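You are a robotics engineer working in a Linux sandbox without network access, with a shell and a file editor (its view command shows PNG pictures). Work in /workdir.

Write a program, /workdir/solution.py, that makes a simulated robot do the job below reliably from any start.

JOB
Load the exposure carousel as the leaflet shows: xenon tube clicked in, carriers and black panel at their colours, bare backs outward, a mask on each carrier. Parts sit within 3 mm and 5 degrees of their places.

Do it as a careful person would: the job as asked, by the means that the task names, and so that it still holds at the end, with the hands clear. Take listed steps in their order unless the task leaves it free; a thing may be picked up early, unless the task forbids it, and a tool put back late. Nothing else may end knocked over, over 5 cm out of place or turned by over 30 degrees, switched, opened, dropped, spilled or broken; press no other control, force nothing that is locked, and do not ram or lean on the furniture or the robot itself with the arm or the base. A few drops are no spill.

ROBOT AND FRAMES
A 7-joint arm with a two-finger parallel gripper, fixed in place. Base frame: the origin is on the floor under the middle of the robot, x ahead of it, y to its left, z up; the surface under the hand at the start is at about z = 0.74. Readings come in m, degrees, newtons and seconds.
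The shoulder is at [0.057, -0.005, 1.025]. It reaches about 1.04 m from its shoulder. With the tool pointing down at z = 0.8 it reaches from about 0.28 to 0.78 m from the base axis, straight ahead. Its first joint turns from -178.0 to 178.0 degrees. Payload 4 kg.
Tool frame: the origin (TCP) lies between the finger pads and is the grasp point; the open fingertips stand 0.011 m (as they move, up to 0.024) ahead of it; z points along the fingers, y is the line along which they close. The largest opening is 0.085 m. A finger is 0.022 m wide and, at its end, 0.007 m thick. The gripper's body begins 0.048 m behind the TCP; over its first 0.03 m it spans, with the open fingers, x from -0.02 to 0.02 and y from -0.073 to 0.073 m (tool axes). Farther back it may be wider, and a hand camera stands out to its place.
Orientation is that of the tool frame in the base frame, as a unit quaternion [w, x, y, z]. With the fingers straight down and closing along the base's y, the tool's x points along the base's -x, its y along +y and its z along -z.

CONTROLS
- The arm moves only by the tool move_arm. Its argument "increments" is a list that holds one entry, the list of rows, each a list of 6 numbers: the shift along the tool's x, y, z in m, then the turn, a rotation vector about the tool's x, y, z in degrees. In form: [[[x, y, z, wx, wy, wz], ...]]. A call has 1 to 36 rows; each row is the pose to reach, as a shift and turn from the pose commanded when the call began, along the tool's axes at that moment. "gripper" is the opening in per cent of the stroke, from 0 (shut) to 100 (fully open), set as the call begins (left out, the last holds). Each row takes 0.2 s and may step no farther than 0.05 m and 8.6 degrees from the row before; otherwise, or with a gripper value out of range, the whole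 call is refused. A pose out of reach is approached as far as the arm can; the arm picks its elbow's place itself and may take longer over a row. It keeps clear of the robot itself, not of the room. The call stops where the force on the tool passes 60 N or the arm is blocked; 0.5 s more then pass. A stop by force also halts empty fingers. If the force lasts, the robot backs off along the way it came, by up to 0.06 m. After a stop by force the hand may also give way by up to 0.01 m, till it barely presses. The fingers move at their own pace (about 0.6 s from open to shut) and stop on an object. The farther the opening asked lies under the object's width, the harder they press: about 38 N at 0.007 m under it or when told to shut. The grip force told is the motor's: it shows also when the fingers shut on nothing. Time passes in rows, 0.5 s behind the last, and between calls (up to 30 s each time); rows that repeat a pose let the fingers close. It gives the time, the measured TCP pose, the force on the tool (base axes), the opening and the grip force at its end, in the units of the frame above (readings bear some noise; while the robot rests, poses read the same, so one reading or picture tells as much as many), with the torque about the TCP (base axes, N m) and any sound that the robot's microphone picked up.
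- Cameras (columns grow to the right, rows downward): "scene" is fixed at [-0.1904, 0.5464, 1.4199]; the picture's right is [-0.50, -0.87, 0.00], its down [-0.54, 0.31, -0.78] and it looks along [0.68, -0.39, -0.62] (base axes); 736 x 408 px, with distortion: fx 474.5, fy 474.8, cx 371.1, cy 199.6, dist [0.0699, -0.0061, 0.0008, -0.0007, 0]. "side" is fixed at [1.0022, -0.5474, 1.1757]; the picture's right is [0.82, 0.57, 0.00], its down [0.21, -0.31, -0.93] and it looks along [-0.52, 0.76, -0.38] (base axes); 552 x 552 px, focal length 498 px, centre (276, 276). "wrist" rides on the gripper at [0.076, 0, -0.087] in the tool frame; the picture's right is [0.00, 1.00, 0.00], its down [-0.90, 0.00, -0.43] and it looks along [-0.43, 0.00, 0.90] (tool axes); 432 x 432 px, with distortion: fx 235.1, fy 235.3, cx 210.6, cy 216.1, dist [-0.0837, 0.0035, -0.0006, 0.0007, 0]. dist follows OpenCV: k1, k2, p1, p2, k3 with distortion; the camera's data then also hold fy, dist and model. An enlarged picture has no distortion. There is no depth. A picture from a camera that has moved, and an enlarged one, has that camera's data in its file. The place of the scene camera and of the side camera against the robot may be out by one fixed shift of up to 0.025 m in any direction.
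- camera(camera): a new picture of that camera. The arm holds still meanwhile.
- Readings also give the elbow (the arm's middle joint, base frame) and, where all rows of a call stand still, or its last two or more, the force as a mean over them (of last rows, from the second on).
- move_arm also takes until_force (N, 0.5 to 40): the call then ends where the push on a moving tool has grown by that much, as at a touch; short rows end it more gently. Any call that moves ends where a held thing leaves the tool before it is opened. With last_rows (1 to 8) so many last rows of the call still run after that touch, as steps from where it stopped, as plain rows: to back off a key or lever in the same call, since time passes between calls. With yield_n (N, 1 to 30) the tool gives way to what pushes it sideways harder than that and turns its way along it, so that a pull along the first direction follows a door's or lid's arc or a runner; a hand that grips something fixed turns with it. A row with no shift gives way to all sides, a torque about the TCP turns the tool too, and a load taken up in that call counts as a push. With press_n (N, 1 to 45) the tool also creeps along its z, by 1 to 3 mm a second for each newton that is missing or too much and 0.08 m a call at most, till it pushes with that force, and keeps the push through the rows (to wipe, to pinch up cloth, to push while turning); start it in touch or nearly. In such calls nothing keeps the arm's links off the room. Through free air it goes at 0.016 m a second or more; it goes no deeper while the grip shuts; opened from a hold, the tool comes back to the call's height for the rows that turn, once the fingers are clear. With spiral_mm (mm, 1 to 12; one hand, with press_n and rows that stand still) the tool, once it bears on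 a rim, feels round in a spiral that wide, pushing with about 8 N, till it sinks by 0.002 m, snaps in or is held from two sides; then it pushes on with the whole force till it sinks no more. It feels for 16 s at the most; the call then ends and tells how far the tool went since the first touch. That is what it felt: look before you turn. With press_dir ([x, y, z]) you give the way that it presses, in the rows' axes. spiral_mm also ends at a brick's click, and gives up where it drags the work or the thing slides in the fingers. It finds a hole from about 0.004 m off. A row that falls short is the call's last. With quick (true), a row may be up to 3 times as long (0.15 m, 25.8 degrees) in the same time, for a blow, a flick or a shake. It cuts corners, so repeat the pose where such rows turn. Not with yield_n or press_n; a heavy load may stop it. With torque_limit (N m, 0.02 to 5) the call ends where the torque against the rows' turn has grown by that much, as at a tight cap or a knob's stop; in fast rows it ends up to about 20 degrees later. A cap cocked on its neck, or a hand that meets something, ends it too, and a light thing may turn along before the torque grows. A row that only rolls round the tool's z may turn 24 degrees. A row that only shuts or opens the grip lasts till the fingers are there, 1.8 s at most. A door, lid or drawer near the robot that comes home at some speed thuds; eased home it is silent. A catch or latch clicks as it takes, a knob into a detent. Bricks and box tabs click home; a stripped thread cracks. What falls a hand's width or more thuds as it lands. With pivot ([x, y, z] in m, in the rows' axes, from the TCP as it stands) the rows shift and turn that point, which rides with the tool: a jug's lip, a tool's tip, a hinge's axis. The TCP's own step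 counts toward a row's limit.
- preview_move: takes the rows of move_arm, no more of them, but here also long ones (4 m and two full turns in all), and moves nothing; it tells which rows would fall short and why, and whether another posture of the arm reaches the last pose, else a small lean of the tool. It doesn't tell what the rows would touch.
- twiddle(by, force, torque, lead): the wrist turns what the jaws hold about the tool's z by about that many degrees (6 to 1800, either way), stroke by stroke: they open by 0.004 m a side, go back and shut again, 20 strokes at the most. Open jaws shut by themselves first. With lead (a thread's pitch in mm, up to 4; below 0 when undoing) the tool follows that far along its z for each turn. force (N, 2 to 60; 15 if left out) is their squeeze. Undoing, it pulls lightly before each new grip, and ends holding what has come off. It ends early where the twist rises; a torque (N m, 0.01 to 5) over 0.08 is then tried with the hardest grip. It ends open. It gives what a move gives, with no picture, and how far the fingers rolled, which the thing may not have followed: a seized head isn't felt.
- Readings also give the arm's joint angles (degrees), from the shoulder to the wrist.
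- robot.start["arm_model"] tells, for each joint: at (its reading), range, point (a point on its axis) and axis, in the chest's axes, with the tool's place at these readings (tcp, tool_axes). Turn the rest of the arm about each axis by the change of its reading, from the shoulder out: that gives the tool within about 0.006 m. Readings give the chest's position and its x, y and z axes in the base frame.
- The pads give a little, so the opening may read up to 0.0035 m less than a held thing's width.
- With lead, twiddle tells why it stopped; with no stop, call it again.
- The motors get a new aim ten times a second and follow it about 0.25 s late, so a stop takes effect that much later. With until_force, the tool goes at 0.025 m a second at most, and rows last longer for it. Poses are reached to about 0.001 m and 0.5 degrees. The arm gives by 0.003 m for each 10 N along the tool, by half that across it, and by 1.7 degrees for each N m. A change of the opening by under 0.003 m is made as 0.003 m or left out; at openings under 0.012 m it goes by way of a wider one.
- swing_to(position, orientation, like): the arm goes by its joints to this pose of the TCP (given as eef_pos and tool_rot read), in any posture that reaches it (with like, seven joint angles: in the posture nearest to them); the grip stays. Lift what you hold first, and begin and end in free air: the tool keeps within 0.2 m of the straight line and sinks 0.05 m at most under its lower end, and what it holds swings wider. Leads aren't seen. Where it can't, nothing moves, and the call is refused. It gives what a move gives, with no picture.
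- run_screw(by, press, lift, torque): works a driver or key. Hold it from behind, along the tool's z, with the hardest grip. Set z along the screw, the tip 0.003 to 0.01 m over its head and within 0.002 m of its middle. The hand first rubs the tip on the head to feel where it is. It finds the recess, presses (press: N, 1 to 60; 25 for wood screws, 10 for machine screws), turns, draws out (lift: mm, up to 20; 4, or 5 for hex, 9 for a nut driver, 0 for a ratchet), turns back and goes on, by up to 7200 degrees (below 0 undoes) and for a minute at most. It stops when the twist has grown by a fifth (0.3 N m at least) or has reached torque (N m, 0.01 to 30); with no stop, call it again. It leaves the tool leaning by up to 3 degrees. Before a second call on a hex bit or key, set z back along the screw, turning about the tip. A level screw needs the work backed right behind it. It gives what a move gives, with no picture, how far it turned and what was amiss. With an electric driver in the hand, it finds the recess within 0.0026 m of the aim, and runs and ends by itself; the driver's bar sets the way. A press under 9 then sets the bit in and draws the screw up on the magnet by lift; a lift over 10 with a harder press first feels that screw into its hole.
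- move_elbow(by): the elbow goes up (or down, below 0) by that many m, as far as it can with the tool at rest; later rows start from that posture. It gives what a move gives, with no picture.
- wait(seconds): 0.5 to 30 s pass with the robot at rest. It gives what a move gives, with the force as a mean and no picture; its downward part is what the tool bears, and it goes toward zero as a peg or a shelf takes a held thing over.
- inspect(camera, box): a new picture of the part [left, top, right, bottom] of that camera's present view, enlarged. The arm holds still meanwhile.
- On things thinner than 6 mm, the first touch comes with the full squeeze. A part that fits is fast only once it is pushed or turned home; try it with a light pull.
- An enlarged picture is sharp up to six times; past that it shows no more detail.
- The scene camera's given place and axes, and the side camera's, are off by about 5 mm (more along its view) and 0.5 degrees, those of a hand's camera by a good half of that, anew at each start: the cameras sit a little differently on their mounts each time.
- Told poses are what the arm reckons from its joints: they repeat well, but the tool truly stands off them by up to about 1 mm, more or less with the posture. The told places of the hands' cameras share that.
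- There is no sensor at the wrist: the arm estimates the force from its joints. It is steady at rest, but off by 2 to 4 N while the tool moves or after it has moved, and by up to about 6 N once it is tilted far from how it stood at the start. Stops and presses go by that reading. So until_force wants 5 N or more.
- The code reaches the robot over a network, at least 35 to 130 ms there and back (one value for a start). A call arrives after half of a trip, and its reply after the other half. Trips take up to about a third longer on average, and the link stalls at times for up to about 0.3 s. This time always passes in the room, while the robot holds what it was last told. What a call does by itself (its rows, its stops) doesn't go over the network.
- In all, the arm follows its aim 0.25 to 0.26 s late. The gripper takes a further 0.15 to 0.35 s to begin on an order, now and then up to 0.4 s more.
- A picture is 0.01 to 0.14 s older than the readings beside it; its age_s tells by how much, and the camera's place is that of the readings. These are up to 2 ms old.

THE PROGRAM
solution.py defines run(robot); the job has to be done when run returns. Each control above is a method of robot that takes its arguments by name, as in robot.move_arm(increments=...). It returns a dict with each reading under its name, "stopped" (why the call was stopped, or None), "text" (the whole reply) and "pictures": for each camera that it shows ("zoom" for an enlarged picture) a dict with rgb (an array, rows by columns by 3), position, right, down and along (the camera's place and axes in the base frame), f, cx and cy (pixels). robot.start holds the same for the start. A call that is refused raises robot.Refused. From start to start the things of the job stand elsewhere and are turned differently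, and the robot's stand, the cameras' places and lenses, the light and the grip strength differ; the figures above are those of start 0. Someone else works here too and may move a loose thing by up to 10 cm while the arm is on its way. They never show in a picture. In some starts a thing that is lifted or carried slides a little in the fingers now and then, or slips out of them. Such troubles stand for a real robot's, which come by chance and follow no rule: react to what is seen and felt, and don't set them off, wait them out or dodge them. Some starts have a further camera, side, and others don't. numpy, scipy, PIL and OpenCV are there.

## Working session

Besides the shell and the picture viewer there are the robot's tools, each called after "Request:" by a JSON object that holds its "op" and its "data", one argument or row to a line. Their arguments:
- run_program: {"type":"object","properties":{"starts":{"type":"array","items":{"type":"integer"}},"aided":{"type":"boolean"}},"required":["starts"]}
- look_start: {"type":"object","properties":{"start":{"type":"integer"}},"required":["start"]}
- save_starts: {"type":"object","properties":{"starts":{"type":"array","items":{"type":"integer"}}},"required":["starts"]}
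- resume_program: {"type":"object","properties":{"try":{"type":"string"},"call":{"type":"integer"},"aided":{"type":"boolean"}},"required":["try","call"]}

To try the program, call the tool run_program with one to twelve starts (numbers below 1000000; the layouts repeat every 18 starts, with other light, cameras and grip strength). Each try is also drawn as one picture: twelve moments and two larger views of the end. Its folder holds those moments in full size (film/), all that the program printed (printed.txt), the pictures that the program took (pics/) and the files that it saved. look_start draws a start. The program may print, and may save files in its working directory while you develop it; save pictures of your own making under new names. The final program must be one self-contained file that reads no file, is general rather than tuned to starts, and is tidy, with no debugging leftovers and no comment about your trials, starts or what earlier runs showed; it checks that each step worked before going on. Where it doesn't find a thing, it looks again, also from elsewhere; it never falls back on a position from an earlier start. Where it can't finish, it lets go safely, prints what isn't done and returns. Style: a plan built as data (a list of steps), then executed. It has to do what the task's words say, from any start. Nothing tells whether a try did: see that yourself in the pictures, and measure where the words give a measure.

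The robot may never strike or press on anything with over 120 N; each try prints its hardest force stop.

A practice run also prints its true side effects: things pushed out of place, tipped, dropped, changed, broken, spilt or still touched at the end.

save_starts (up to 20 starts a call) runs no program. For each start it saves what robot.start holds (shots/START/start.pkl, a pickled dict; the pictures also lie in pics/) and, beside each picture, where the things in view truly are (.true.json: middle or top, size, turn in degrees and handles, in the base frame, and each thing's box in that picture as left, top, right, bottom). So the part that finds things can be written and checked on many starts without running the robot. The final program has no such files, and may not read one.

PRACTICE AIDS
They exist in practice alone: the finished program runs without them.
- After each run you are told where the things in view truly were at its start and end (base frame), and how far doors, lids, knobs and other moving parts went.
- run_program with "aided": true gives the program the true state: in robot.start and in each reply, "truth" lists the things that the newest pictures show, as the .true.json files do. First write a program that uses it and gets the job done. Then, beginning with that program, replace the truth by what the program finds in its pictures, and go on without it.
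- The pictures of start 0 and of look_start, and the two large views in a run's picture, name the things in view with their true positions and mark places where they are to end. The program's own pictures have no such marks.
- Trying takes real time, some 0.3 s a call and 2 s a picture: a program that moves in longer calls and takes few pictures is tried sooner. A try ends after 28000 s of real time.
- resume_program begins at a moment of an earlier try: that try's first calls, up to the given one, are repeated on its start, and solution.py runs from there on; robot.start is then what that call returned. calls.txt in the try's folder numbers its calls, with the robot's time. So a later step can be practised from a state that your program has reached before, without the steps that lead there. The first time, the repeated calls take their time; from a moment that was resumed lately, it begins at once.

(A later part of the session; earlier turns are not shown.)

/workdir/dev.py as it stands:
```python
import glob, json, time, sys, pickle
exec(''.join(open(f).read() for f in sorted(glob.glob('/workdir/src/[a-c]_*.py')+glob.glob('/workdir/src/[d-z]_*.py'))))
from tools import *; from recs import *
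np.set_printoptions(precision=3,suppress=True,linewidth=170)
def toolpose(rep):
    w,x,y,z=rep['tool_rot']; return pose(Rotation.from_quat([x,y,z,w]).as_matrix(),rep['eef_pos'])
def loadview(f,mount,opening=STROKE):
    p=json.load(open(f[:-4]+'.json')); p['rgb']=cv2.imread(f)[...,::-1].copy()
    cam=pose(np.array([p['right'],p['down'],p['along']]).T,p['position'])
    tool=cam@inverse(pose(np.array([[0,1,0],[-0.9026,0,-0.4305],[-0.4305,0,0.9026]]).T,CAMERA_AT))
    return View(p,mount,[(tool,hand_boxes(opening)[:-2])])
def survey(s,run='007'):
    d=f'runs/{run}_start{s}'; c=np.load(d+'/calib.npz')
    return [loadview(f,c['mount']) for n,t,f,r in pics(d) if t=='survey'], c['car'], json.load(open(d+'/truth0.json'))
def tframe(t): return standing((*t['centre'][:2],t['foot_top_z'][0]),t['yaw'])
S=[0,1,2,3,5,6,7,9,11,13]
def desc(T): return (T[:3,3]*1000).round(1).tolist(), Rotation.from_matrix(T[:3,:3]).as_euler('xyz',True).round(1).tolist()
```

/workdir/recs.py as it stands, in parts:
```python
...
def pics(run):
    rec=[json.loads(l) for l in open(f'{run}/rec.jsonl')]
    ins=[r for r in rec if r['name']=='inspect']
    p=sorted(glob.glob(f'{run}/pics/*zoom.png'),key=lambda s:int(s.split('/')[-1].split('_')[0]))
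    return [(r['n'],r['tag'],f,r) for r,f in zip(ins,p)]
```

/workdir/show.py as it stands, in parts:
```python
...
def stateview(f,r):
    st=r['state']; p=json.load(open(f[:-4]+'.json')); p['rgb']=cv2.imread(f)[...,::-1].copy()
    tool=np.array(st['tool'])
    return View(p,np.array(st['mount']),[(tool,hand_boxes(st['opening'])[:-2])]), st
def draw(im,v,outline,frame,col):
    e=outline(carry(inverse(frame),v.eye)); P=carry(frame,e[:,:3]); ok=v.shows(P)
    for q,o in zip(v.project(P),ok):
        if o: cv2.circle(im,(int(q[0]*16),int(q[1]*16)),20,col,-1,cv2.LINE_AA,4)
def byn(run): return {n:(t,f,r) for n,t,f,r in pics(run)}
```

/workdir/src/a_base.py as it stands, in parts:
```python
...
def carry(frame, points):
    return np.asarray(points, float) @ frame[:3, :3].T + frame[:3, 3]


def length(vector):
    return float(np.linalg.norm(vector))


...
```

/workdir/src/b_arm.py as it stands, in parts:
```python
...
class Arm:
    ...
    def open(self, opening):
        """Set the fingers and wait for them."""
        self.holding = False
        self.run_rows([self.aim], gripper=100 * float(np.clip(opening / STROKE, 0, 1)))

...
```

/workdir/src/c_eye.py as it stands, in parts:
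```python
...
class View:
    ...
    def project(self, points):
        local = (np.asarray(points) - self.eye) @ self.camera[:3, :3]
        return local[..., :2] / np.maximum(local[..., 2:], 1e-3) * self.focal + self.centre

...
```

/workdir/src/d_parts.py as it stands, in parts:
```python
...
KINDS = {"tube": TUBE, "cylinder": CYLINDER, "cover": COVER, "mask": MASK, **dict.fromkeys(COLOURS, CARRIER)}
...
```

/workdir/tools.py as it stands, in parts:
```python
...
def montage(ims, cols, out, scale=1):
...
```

```bash
cd /workdir && sed -n 48,100p runs/011_start4/log.txt | cut -c1-260; cat show.py; cat tools.py | head -40
```

```text
     51 move_ 2  72.2 [0.352, 0.5459, 0.9294] [0.3, 0.3, -0.2] 0.0852 0.1 [55, 49, -16, 54, 13, 79, 13] 
     52 move_ 2  73.1 [0.3519, 0.5454, 0.9039] [1.4, 0.5, 0.0] 0.0852 0.0 [55, 50, -16, 57, 13, 75, 13] 
  fit 53 examine 0.76 [0.1, 0.0, 0.2] [0.0, 0.0, 0.0]
examine 53 -> TRUE-EST [-1.2, 0.0, -0.2] yaw -38.0/-38.2 tilt 0 cpu 0.2
     54 move_ 1 {'gripper': 37.6} 74.8 [0.3519, 0.5453, 0.9042] [1.4, 1.0, 0.6] 0.0315 0.0 [55, 50, -16, 57, 13, 75, 13] 
     55 move_ 1  75.6 [0.3519, 0.546, 0.8906] [0.9, 0.8, 0.0] 0.0315 0.0 [55, 51, -16, 58, 13, 73, 12] 
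     56 move_ 5 {'until_force': 8} 77.1 [0.3517, 0.5461, 0.8681] [1.2, 0.5, -0.1] 0.0315 0.0 [55, 52, -16, 60, 14, 70, 12] 
     57 move_ 1  77.9 [0.3529, 0.5456, 0.8696] [1.0, -0.1, -0.2] 0.0315 0.0 [55, 52, -16, 60, 14, 70, 12] 
     58 move_ 1  78.6 [0.3515, 0.5459, 0.8684] [1.9, -0.4, 0.4] 0.0315 0.1 [55, 52, -16, 60, 14, 70, 12] 
     59 move_ 1  79.4 [0.3516, 0.5459, 0.8683] [1.8, -0.4, 0.4] 0.0315 0.1 [55, 52, -16, 60, 14, 70, 12] 
     60 move_ 1  80.1 [0.3528, 0.5456, 0.8685] [1.6, 0.0, -0.1] 0.0315 0.1 [55, 52, -16, 60, 14, 70, 12] 
     61 move_ 1 {'gripper': 9.4} 81.8 [0.3529, 0.5457, 0.8685] [1.4, 0.3, -0.1] 0.0159 28.3 [55, 52, -16, 60, 14, 70, 12] 
     62 move_ 2  82.7 [0.3529, 0.5457, 0.8685] [1.4, 0.1, -0.2] 0.0159 28.3 [55, 52, -16, 60, 14, 70, 12] 
     63 move_ 3  84.0 [0.3526, 0.5459, 0.9084] [1.3, 1.1, -1.7] 0.0156 27.2 [55, 50, -16, 56, 13, 76, 13] 
     64 move_ 20  88.6 [0.4386, 0.3795, 0.9083] [0.0, 1.1, -1.1] 0.0156 27.3 [55, 38, 18, 80, -12, 64, -99] 
     65 move_ 1  89.3 [0.4429, 0.3712, 0.909] [1.1, 0.5, -1.1] 0.0156 27.1 [55, 38, 20, 81, -14, 64, -104] 
     66 move_ 1  90.1 [0.4426, 0.3709, 0.9067] [0.6, 0.4, -1.6] 0.0156 26.7 [55, 38, 20, 81, -14, 64, -104] 
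  fit 68 measure_hold 0.34 [0.4, -0.8, 0.0] [0.1, 0.0, 0.0]
  fit 68 measure_hold 0.37 [-0.7, 0.5, 4.1] [-0.1, 0.2, -0.0]
  fit 68 measure_hold 0.53 [-2.8, 5.4, 2.7] [3.3, 1.7, 0.0]
  fit 68 take_aim 0.92 [0.1, -0.4, 0.0] [0.0, 0.0, 0.0]
     69 move_ 1  91.0 [0.4445, 0.3701, 0.8982] [-0.6, -1.5, 13.6] 0.0156 27.0 [52, 37, 18, 84, -16, 60, -100] 
     70 move_ 1  91.8 [0.4441, 0.3708, 0.8984] [-0.8, -2.7, 21.1] 0.0156 26.4 [53, 37, 18, 84, -17, 60, -100] 
     71 move_ 1  92.5 [0.4439, 0.3704, 0.8983] [-1.1, -2.8, 26.9] 0.0156 26.8 [52, 37, 18, 84, -17, 59, -100] 
     72 move_ 1  93.3 [0.4433, 0.3692, 0.8982] [-0.8, -2.1, 33.2] 0.0156 25.9 [52, 36, 18, 85, -17, 58, -100] 
     73 move_ 1  94.1 [0.4426, 0.3682, 0.8981] [-1.4, -1.7, 38.4] 0.0156 26.7 [52, 36, 18, 86, -17, 57, -100] 
     74 move_ 1  94.8 [0.4428, 0.3675, 0.8981] [-1.2, -2.3, 44.7] 0.0156 26.7 [52, 36, 18, 86, -17, 57, -100] 
     75 move_ 3 {'until_force': 7} 96.3 [0.4436, 0.368, 0.898] [0.8, 0.0, 3.0] 0.0156 26.3 [52, 36, 18, 87, -17, 56, -100] {'stopped': 'stopped in row 3: the force on the tool changed by as much a'}
lower 75 -> 0.0322 cpu 0.0
     76 move_ 2  97.2 [0.4452, 0.3714, 0.8984] [-0.7, -1.7, 23.1] 0.0156 26.7 [52, 37, 18, 84, -17, 59, -100] 
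enter 76 -> False cpu 0.0
     77 move_ 1  98.1 [0.4418, 0.371, 0.9068] [0.8, -0.3, -0.7] 0.0156 27.1 [56, 38, 20, 80, -13, 64, -104] 
  fit 79 measure_hold 0.44 [0.0, -1.0, -0.0] [-0.2, 0.0, -0.0]
  fit 79 measure_hold 0.44 [-1.3, 1.9, 2.7] [-0.0, -0.1, 0.0]
  fit 79 measure_hold 0.48 [-1.6, 2.4, 11.3] [-2.4, -1.1, 0.0]
  fit 79 take_aim 0.92 [-0.1, 0.1, 0.0] [0.0, 0.0, 0.0]
     80 move_ 1  99.1 [0.4442, 0.3707, 0.8984] [1.2, -2.0, 14.3] 0.0156 27.1 [53, 37, 18, 84, -16, 60, -101] 
     81 move_ 1  99.8 [0.4446, 0.3722, 0.8985] [-0.7, -2.0, 23.4] 0.0156 26.2 [53, 37, 18, 83, -16, 60, -101] 
     82 move_ 1  100.6 [0.4443, 0.3702, 0.8983] [-0.3, -1.0, 27.7] 0.0156 27.3 [52, 37, 18, 84, -17, 59, -100] 
     83 move_ 1  101.3 [0.4442, 0.3687, 0.8984] [-1.4, -1.3, 34.1] 0.0156 26.9 [52, 36, 18, 85, -17, 59, -100] 
     84 move_ 1  102.1 [0.4429, 0.3681, 0.8981] [-1.1, -1.7, 40.7] 0.0156 26.6 [52, 36, 18, 86, -17, 58, -100] 
     85 move_ 1  102.8 [0.4426, 0.3673, 0.898] [-1.1, -2.4, 46.9] 0.0156 26.8 [52, 36, 18, 86, -17, 57, -100] 
     86 move_ 3 {'until_force': 7} 104.4 [0.4441, 0.3681, 0.8982] [0.1, 0.0, 2.5] 0.0156 27.0 [52, 36, 18, 86, -17, 57, -100] {'stopped': 'stopped in row 3: the force on the tool changed by as much a'}
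lower 86 -> 0.0324 cpu 0.0
     87 move_ 2  105.4 [0.4461, 0.3713, 0.8984] [-1.0, -2.1, 23.0] 0.0156 26.8 [52, 37, 18, 84, -17, 60, -101] 
enter 87 -> False cpu 0.0
     88 move_ 1  106.1 [0.4453, 0.3703, 0.8985] [1.2, 0.3, 14.2] 0.0156 26.8 [52, 37, 18, 84, -16, 59, -101] 
     89 move_ 1  106.9 [0.4458, 0.3704, 0.8985] [-0.7, -1.6, 24.1] 0.0156 27.1 [52, 37, 18, 84, -17, 60, -100] 
     90 move_ 1  107.7 [0.444, 0.369, 0.8982] [1.7, -0.4, 27.7] 0.0156 26.7 [52, 36, 18, 85, -17, 58, -100] 
     91 move_ 1  108.4 [0.443, 0.3674, 0.898] [0.8, -0.7, 34.2] 0.0156 27.0 [53, 36, 18, 86, -17, 57, -100] 
     92 move_ 1  109.2 [0.442, 0.365, 0.8978] [1.8, -1.4, 39.3] 0.0156 26.8 [52, 35, 18, 87, -17, 56, -100] 
     93 move_ 1  109.9 [0.4416, 0.3643, 0.8978] [3.4, -3.0, 43.7] 0.0156 26.8 [53, 35, 18, 88, -17, 56, -100] 
     94 move_ 3 {'until_force': 7} 111.4 [0.4424, 0.3655, 0.898] [0.4, -1.2, 4.1] 0.0156 26.6 [52, 35, 18, 87, -17, 56, -100] {'stopped': 'stopped in row 3: the force on the tool changed by as much a'}
from dev import *
def stateview(f,r):
    st=r['state']; p=json.load(open(f[:-4]+'.json')); p['rgb']=cv2.imread(f)[...,::-1].copy()
    tool=np.array(st['tool'])
    return View(p,np.array(st['mount']),[(tool,hand_boxes(st['opening'])[:-2])]), st
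def draw(im,v,outline,frame,col):
    e=outline(carry(inverse(frame),v.eye)); P=carry(frame,e[:,:3]); ok=v.shows(P)
    for q,o in zip(v.project(P),ok):
        if o: cv2.circle(im,(int(q[0]*16),int(q[1]*16)),20,col,-1,cv2.LINE_AA,4)
def byn(run): return {n:(t,f,r) for n,t,f,r in pics(run)}
import pickle, json, numpy as np, cv2
def load(s): return pickle.load(open(f'/workdir/shots/{s}/start.pkl','rb'))
def montage(ims, cols, out, scale=1):
    ims=[cv2.imread(i) if isinstance(i,str) else i for i in ims]
    h=max(i.shape[0] for i in ims); w=max(i.shape[1] for i in ims)
    rows=(len(ims)+cols-1)//cols
    M=np.zeros((rows*h,cols*w,3),np.uint8)
    for k,i in enumerate(ims):
        M[k//cols*h:k//cols*h+i.shape[0],k%cols*w:k%cols*w+i.shape[1]]=i
    if scale!=1: M=cv2.resize(M,None,fx=scale,fy=scale,interpolation=cv2.INTER_AREA if scale<1 else cv2.INTER_CUBIC)
    cv2.imwrite(out,M)
```

```bash
cd /workdir && cat dev.py | head -60; cat recs.py; cat > t19.py <<'E'
from show import *
import sys
run=sys.argv[1]; P=byn(run); ims=[]
for n in map(int,sys.argv[2].split(',')):
    t,f,r=P[n]; v,st=stateview(f,r); im=cv2.imread(f)
    for th in r['truth'] or []:
        if th['name'].startswith(sys.argv[3]): print(n,t,th['name'],th['centre'],th['yaw'],th['tilt'],'tool',np.array(st['tool'])[:3,3].round(4))
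    if st['held'] is not None and len(sys.argv)>4: draw(im,v,KINDS[sys.argv[4]].outline,np.array(st['tool'])@np.array(st['held']),(0,0,255))
    ims.append(im)
montage(ims,min(4,len(ims)),'m1.png',0.6 if len(ims)>2 else 1)
E
python3 t19.py runs/011_start4 67,68 xenon tube
```

```text
import glob, json, time, sys, pickle
exec(''.join(open(f).read() for f in sorted(glob.glob('/workdir/src/[a-c]_*.py')+glob.glob('/workdir/src/[d-z]_*.py'))))
from tools import *; from recs import *
np.set_printoptions(precision=3,suppress=True,linewidth=170)
def toolpose(rep):
    w,x,y,z=rep['tool_rot']; return pose(Rotation.from_quat([x,y,z,w]).as_matrix(),rep['eef_pos'])
def loadview(f,mount,opening=STROKE):
    p=json.load(open(f[:-4]+'.json')); p['rgb']=cv2.imread(f)[...,::-1].copy()
    cam=pose(np.array([p['right'],p['down'],p['along']]).T,p['position'])
    tool=cam@inverse(pose(np.array([[0,1,0],[-0.9026,0,-0.4305],[-0.4305,0,0.9026]]).T,CAMERA_AT))
    return View(p,mount,[(tool,hand_boxes(opening)[:-2])])
def survey(s,run='007'):
    d=f'runs/{run}_start{s}'; c=np.load(d+'/calib.npz')
    return [loadview(f,c['mount']) for n,t,f,r in pics(d) if t=='survey'], c['car'], json.load(open(d+'/truth0.json'))
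def tframe(t): return standing((*t['centre'][:2],t['foot_top_z'][0]),t['yaw'])
S=[0,1,2,3,5,6,7,9,11,13]
def desc(T): return (T[:3,3]*1000).round(1).tolist(), Rotation.from_matrix(T[:3,:3]).as_euler('xyz',True).round(1).tolist()
import json, glob, numpy as np, cv2
def pics(run):
    rec=[json.loads(l) for l in open(f'{run}/rec.jsonl')]
    ins=[r for r in rec if r['name']=='inspect']
    p=sorted(glob.glob(f'{run}/pics/*zoom.png'),key=lambda s:int(s.split('/')[-1].split('_')[0]))
    return [(r['n'],r['tag'],f,r) for r,f in zip(ins,p)]
67 tube>centre/put/take_aim xenon tube [0.441, 0.371, 0.828] 165.0 0 tool [0.443 0.371 0.907]
68 tube>centre/put/take_aim xenon tube [0.441, 0.371, 0.828] 165.0 0 tool [0.443 0.371 0.907]
```

View /workdir/m1.png

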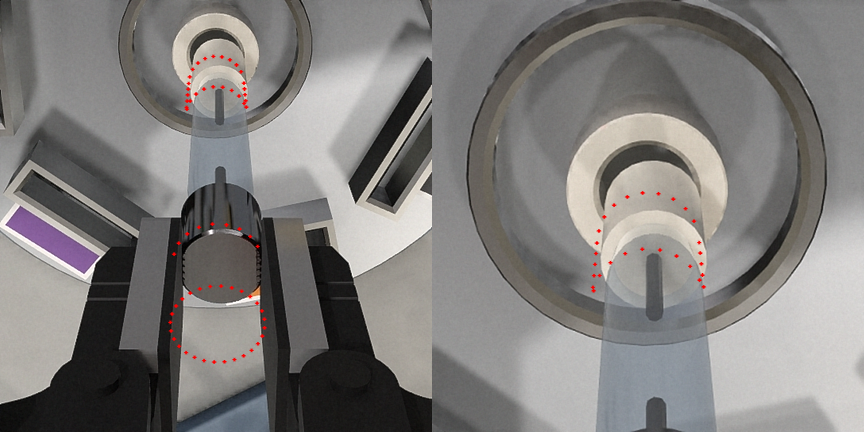

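```bash
cd /workdir && cat > t20.py <<'E'
from show import *
import sys
for run in sorted(sum([glob.glob(f'runs/{g}_start*') for g in sys.argv[1:]],[])):
    rec=[json.loads(l) for l in open(run+'/rec.jsonl')]; out=[]; last=None; seen=False
    for r in rec:
        tag=r['tag']
        if tag.endswith('/pick'): seen=False; last=r
        if r['name']=='inspect' and tag.endswith('take_aim') and not seen and r['truth']:
            seen=True; st=r['state']; name=tag.split('>')[0]; K=KINDS[name]
            fr=np.array(st['tool'])@np.array(st['held']); mid=carry(fr,(0,0,K.height/2))
            key={'mask':'cover mask','cover':'filter cover','cylinder':'filter cyl','tube':'xenon'}.get(name,name)
            T=[t for t in r['truth'] if t['name'].startswith(key)]
            if not T: out.append(name[:3]+':?'); continue
            t=min(T,key=lambda t:length(np.array(t['centre'])-mid)); d=(np.array(t['centre'])-mid)*1000
            out.append('%s:%.0f'%(name[:3],d[2])+('(%.0f,%.0f t%s)'%(d[0],d[1],t['tilt']) if length(d[:2])>2.5 or t['tilt']>1 else ''))
        if last is not None and '/put' in tag and not seen and r['name']=='move_arm' and r['rep']['gripper_force']<3:
            seen=True; out.append('%s:SLIP(dz%.0f,dxy%.0f,t%.1f)'%(tag[:3],1000*(r['rep']['eef_pos'][2]-last['rep']['eef_pos'][2]),1000*length(np.array(r['rep']['eef_pos'][:2])-last['rep']['eef_pos'][:2]),r['rep']['time']-last['rep']['time']))
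    print(run[5:],' '.join(out))
E
python3 t20.py 008 009 011; sed -n 178,184p runs/011_start0/log.txt | cut -c1-330;  sed -n 748,756p runs/011_start3/log.txt | cut -c1-330
```

```text
008_start0 
008_start1 tub:0
008_start2 tub:1
008_start3 tub:-0 tub:SLIP(dz60,dxy1,t1.9)
009_start0 tub:-1 cyl:1 cov:SLIP(dz92,dxy1,t2.0) cov:1 blu:-0 yel:0 pur:0 red:0 bla:-5 ora:SLIP(dz153,dxy112,t4.4)
009_start1 tub:1 cyl:1 cov:0 blu:0 yel:1 bla:-1 red:-0 pur:-0 ora:-1 gre:-1 mas:-0 mas:0 mas:-0 mas:-1 mas:-1 mas:-1
009_start2 tub:0 cyl:1 cov:1 blu:1 yel:0 pur:1 bla:1 red:SLIP(dz85,dxy1,t1.7)
009_start3 tub:-0 cyl:0 cov:0 bla:-3 yel:SLIP(dz52,dxy0,t1.2)
011_start0 tub:0 cyl:0 cov:0 gre:SLIP(dz41,dxy53,t2.7)
011_start2 tub:0 cyl:SLIP(dz50,dxy0,t1.4) cyl:1 cov:1 gre:-1 yel:0 blu:-0 red:SLIP(dz41,dxy43,t2.7)
011_start3 tub:-2 cyl:-0 cov:SLIP(dz160,dxy1,t1.9) cov:0 gre:0 blu:-0 yel:-1 pur:1 red:-0 ora:-4 bla:-4 mas:-0 mas:0 mas:-0 mas:0 mas:0 mas:SLIP(dz51,dxy1,t1.6)
011_start4 tub:-16
011_start5 tub:1 cyl:2 cov:0 gre:0 yel:0 blu:SLIP(dz38,dxy1,t1.7)
011_start6 tub:0 cyl:-0 cov:0(3,2 t0) gre:-0 yel:-1 blu:0(3,1 t0) red:-0 pur:1(2,2 t1) bla:-0 ora:0 mas:-0 mas:-1 mas:-1(3,0 t0) mas:0 mas:1 mas:-0
     155 move_ 7 {'until_force': 8} 193.7 [0.2907, 0.5067, 0.8627] [0.6, 0.5, -0.3] 0.0524 0.0 [57, 44, -15, 77, 12, 60, -48] 
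     156 move_ 1 {'gripper': 43.5} 195.1 [0.2907, 0.5067, 0.8631] [0.6, 0.2, 0.1] 0.0449 37.3 [57, 44, -15, 77, 12, 60, -48] 
     157 move_ 2  196.1 [0.2907, 0.5067, 0.8631] [0.5, 0.1, -0.1] 0.0449 37.2 [57, 44, -15, 77, 12, 60, -48] 
     158 move_ 3  197.6 [0.2914, 0.5075, 0.9035] [-0.4, 1.7, -1.1] 0.0449 36.0 [57, 42, -16, 74, 12, 66, -47] 
     159 move_ 3  198.8 [0.3437, 0.5089, 0.9037] [-2.3, 1.1, 0.4] 0.0361 0.0 [54, 45, -14, 68, 10, 69, -47] {'stopped': 'stopped in row 3: the held thing left the tool; the commande'}
!! 159 green>green/put it slipped out of the fingers
     160 move_ 2  199.9 [0.3436, 0.5091, 0.9302] [0.3, -0.3, -0.3] 0.0367 0.1 [54, 43, -14, 65, 10, 72, -47] 
     627 move_ 5 {'until_force': 8} 738.4 [0.7746, -0.105, 0.7837] [0.2, 2.3, 0.7] 0.0296 0.0 [-5, 69, 3, 37, 3, 70, -49] 
     628 move_ 1  739.2 [0.777, -0.104, 0.7835] [-0.1, -1.0, 0.5] 0.0296 0.2 [-5, 70, 3, 36, 3, 70, -49] 
     629 move_ 1 {'gripper': 6.1} 740.4 [0.7771, -0.104, 0.7836] [-0.5, -0.8, 0.6] 0.0136 20.1 [-5, 70, 3, 36, 3, 70, -49] 
     630 move_ 2  741.3 [0.777, -0.104, 0.7836] [-0.4, -0.9, 0.8] 0.0136 19.6 [-5, 70, 3, 36, 3, 70, -49] 
     631 move_ 4  742.9 [0.7775, -0.1041, 0.8342] [0.9, 0.0, -0.5] 0.0136 0.1 [-5, 67, 3, 32, 3, 76, -48] 
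!! 631 mask>purple/put it slipped out of the fingers
     632 move_ 4  744.3 [0.7736, -0.1037, 0.9294] [1.0, 0.1, 1.2] 0.0132 19.4 [-5, 65, 4, 18, 2, 92, -47] 
     633 move_ 5  745.8 [0.7312, -0.0992, 1.0391] [-0.1, 0.0, -1.3] 0.0132 19.1 [-5, 56, 4, 17, 3, 101, -46] 
     634 move_ 20  751.3 [0.324, 0.238, 1.1128] [0.7, -0.4, 0.6] 0.0132 19.2 [8, -11, -25, 107, -10, 62, 15] 
```

```bash
cd /workdir && ls runs/011_start0/film | head -20; python3 - <<'E'
from show import *
for s,key in ((0,'green'),(2,'red'),(5,'blue'),(4,'xenon')):
    P=pics(f'runs/011_start{s}')
    for n,t,f,r in P[::-1]:
        T=[x for x in r['truth'] if x['name'].startswith(key)]
        if T: print(s,n,T[0]); break
ims=[]
for s,key in ((0,'green'),(2,'red')):
    P=pics(f'runs/011_start{s}')[-16:]; k=0
    for n,t,f,r in P:
        T=[x for x in r['truth'] if x['name'].startswith(key)]
        if T and k<3:
            v,st=stateview(f,r); c=v.project(np.array(T[0]['centre'])).astype(int)
            if (c>70).all() and (c<360).all():
                im=cv2.imread(f)[c[1]-70:c[1]+70,c[0]-70:c[0]+70]; ims.append(cv2.resize(im,None,fx=2.5,fy=2.5,interpolation=cv2.INTER_CUBIC)); k+=1
montage(ims,3,'m1.png')
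E
```

```text
00_0s.png
01_22s.png
02_42s.png
03_64s.png
04_82s.png
05_100s.png
06_119s.png
07_141s.png
08_168s.png
09_210s.png
10_246s.png
11_280s.png
0 226 {'name': 'green specimen carrier', 'centre': [0.312, 0.506, 0.82], 'size': [0.045, 0.008, 0.12], 'yaw': -68.0, 'tilt': 22, 'foot_top_z': [0.758, 0.882]}
2 364 {'name': 'red specimen carrier', 'centre': [0.259, 0.565, 0.765], 'size': [0.045, 0.008, 0.12], 'yaw': -73.0, 'tilt': 109, 'foot_top_z': [0.739, 0.791]}
5 301 {'name': 'blue specimen carrier', 'centre': [0.291, 0.443, 0.81], 'size': [0.045, 0.008, 0.12], 'yaw': -51.0, 'tilt': 0, 'foot_top_z': [0.75, 0.87]}
4 304 {'name': 'xenon tube', 'centre': [0.278, 0.414, 0.748], 'size': [0.016, 0.016, 0.112], 'yaw': 41.0, 'tilt': 90, 'foot_top_z': [0.737, 0.759]}
```

View /workdir/m1.png

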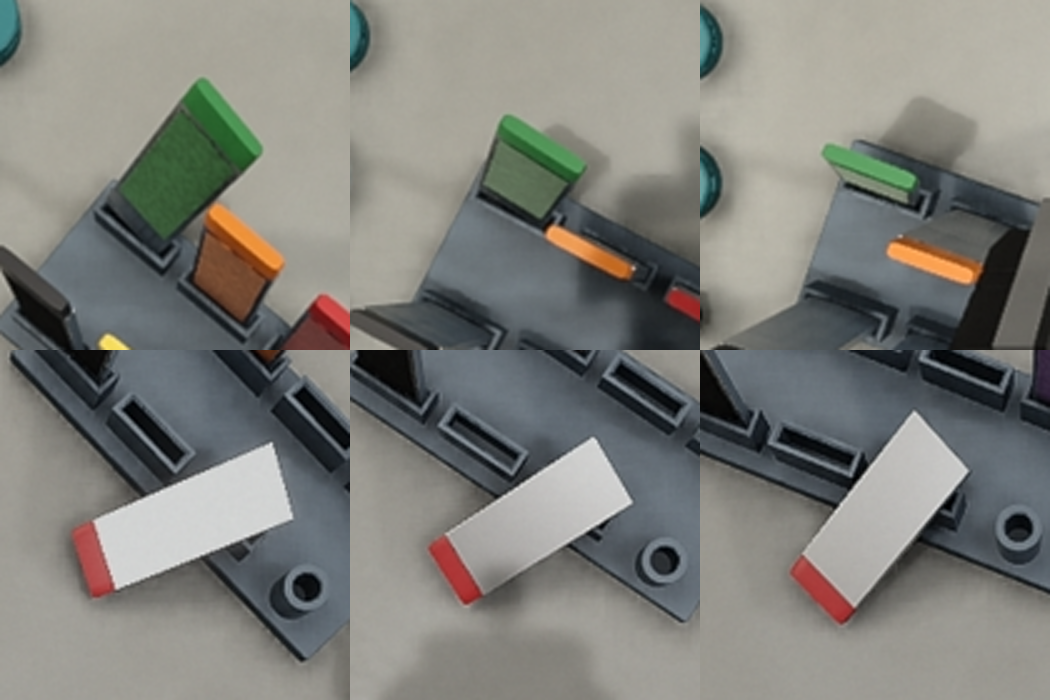

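```bash
cd /workdir && ls runs/011_start3; sed -n 122,150p runs/011_start3/log.txt | cut -c1-230; grep -n 'take_stock\|next_move\|examine' runs/011_start3/log.txt | sed -n 9,22p | cut -c1-200
```

```text
calls.txt
film
film.png
log.txt
pics
printed.txt
rec.jsonl
solution.py
truth0.json
sits_right 109 -> True TRUE-EST [1.4, 0.6, -0.5] yaw -124.0/-70.7 tilt 0 cpu 0.1
perform 109 ===== cover to the centre
next_move 109 -> cost 2.3+2.4 side 0 slant 23/23 open 0.072 rel 0.0 final from [843.5, -57.7, 740.0] cpu 0.2
     110 move_ 1 {'gripper': 100.0} 148.9 [0.593, 0.238, 0.933] [0.4, 1.2, 1.5] 0.0848 0.1 [37, 44, 27, 65, -19, 75, -92] 
     111 move_ 13  152.1 [0.8166, -0.0559, 0.9294] [-1.0, 0.0, -0.2] 0.0848 0.1 [-2, 52, 6, 50, -6, 56, 4] 
  fit 112 examine 0.62 [-0.7, -1.5, 0.0] [0.0, 0.0, 0.8]
     113 move_ 1  153.2 [0.8395, -0.0591, 0.9295] [-0.1, 1.3, -0.4] 0.0848 0.0 [-3, 56, 6, 41, -7, 60, 5] 
     114 move_ 6  155.0 [0.8395, -0.0588, 0.8] [0.1, -1.3, 1.7] 0.0848 0.1 [-3, 63, 5, 51, -7, 43, 6] 
  fit 115 examine 0.37 [0.0, -0.1, 0.0] [0.0, 0.0, -0.0]
examine 115 -> TRUE-EST [-40.8, 36.3, -0.0] yaw -139.0/-2.6 tilt 0 cpu 0.3
     116 move_ 1 {'gripper': 84.7} 156.4 [0.8392, -0.0588, 0.8001] [-0.7, -1.0, 1.1] 0.072 0.1 [-3, 63, 5, 51, -7, 44, 6] 
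     117 move_ 1  157.1 [0.8387, -0.0585, 0.7863] [0.7, 0.6, 0.2] 0.072 0.1 [-3, 64, 5, 52, -7, 42, 6] 
     118 move_ 1  157.9 [0.8396, -0.06, 0.7866] [-0.1, 0.2, 0.4] 0.072 0.1 [-3, 64, 5, 51, -7, 42, 6] 
     119 move_ 1  158.7 [0.8387, -0.0585, 0.7862] [-0.5, 1.2, 0.3] 0.072 0.0 [-3, 64, 5, 52, -7, 42, 6] 
     120 move_ 1  159.4 [0.8386, -0.0596, 0.7874] [0.3, 1.5, 0.0] 0.072 0.0 [-3, 64, 5, 52, -7, 42, 6] 
     121 move_ 1  160.2 [0.8389, -0.0588, 0.7865] [-0.7, 1.2, -0.1] 0.072 0.0 [-3, 64, 5, 52, -7, 42, 6] 
     122 move_ 4 {'until_force': 8} 161.6 [0.8388, -0.0588, 0.7692] [0.8, 0.3, 1.6] 0.072 0.0 [-3, 66, 5, 52, -7, 40, 6] 
     123 move_ 1  162.3 [0.8388, -0.0588, 0.7692] [0.9, 0.3, 1.7] 0.072 0.1 [-3, 66, 5, 52, -7, 40, 6] 
     124 move_ 1  163.1 [0.8387, -0.0595, 0.7692] [1.2, -0.8, 1.7] 0.072 0.0 [-3, 65, 5, 52, -7, 40, 6] 
     125 move_ 1  163.9 [0.8387, -0.0595, 0.7693] [0.8, -0.8, 1.3] 0.072 0.1 [-3, 65, 5, 52, -7, 40, 6] 
     126 move_ 1  164.7 [0.8399, -0.059, 0.7695] [0.9, -1.4, -0.3] 0.072 0.1 [-3, 66, 5, 52, -7, 40, 6] 
     127 move_ 1 {'gripper': 56.5} 165.8 [0.8399, -0.0591, 0.7694] [1.0, -1.3, -0.3] 0.048 0.1 [-3, 66, 5, 52, -7, 40, 6] 
     128 move_ 2  166.8 [0.8399, -0.059, 0.7694] [0.9, -1.2, -0.1] 0.048 0.1 [-3, 66, 5, 52, -7, 40, 6] 
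     129 move_ 1 {'gripper': 84.7} 168.0 [0.8399, -0.0591, 0.7694] [1.1, -1.4, -0.2] 0.072 0.1 [-3, 66, 5, 52, -7, 40, 6] 
!! 129 cover>centre/pick the fingers did not close on it
     130 move_ 7  169.9 [0.8391, -0.0591, 0.929] [1.0, -1.1, -0.7] 0.072 0.1 [-3, 57, 6, 41, -6, 60, 4] 
     131 move_ 5  171.7 [0.8397, -0.0596, 1.0391] [2.2, -1.1, 1.5] 0.072 0.1 [-4, 59, 6, 16, -6, 83, 3] 
     132 move_ 20  177.3 [0.2034, 0.3167, 1.1291] [-0.3, -0.3, 0.1] 0.072 0.1 [23, -15, -29, 107, -14, 62, 17] 
     134 move_ 5  179.7 [0.337, 0.3769, 1.1293] [-1.7, 1.3, 1.2] 0.072 0.0 [21, 5, -35, 92, 5, 59, -4] 
92:examine 84 -> TRUE-EST [1.1, 0.4, -0.4] yaw -36.0/17.4 tilt 0 cpu 0.2
124:next_move 109 -> cost 2.3+2.4 side 0 slant 23/23 open 0.072 rel 0.0 final from [843.5, -57.7, 740.0] cpu 0.2
127:  fit 112 examine 0.62 [-0.7, -1.5, 0.0] [0.0, 0.0, 0.8]
130:  fit 115 examine 0.37 [0.0, -0.1, 0.0] [0.0, 0.0, -0.0]
131:examine 115 -> TRUE-EST [-40.8, 36.3, -0.0] yaw -139.0/-2.6 tilt 0 cpu 0.3
157:take_stock 147 -> [] [] cpu 1.2
158:next_move 147 -> cost 1.5+2.0 side 330 slant 15/15 open 0.072 rel 0.0 final from [801.3, -22.7, 740.0] cpu 0.3
161:  fit 150 examine 0.62 [-0.0, -0.1, -0.1] [0.0, 0.0, 0.1]
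164:  fit 153 examine 0.67 [0.4, 0.1, -0.5] [0.0, 0.0, 0.1]
165:examine 153 -> TRUE-EST [0.4, -0.3, 0.6] yaw -139.0/-4.5 tilt 0 cpu 0.4
200:next_move 181 -> cost 3.5+0.0 side 90 slant 0/0 open 0.052 rel 0.0 final from [208.4, 456.8, 750.0] cpu 0.1
203:  fit 184 examine 0.49 [0.8, -0.2, -0.1] [0.0, 0.0, 0.0]
206:  fit 187 examine 0.54 [0.1, -0.1, 0.0] [0.0, 0.0, 0.0]
207:examine 187 -> TRUE-EST [0.9, 0.7, 0.1] yaw -21.0/-20.6 tilt 0 cpu 0.3
```

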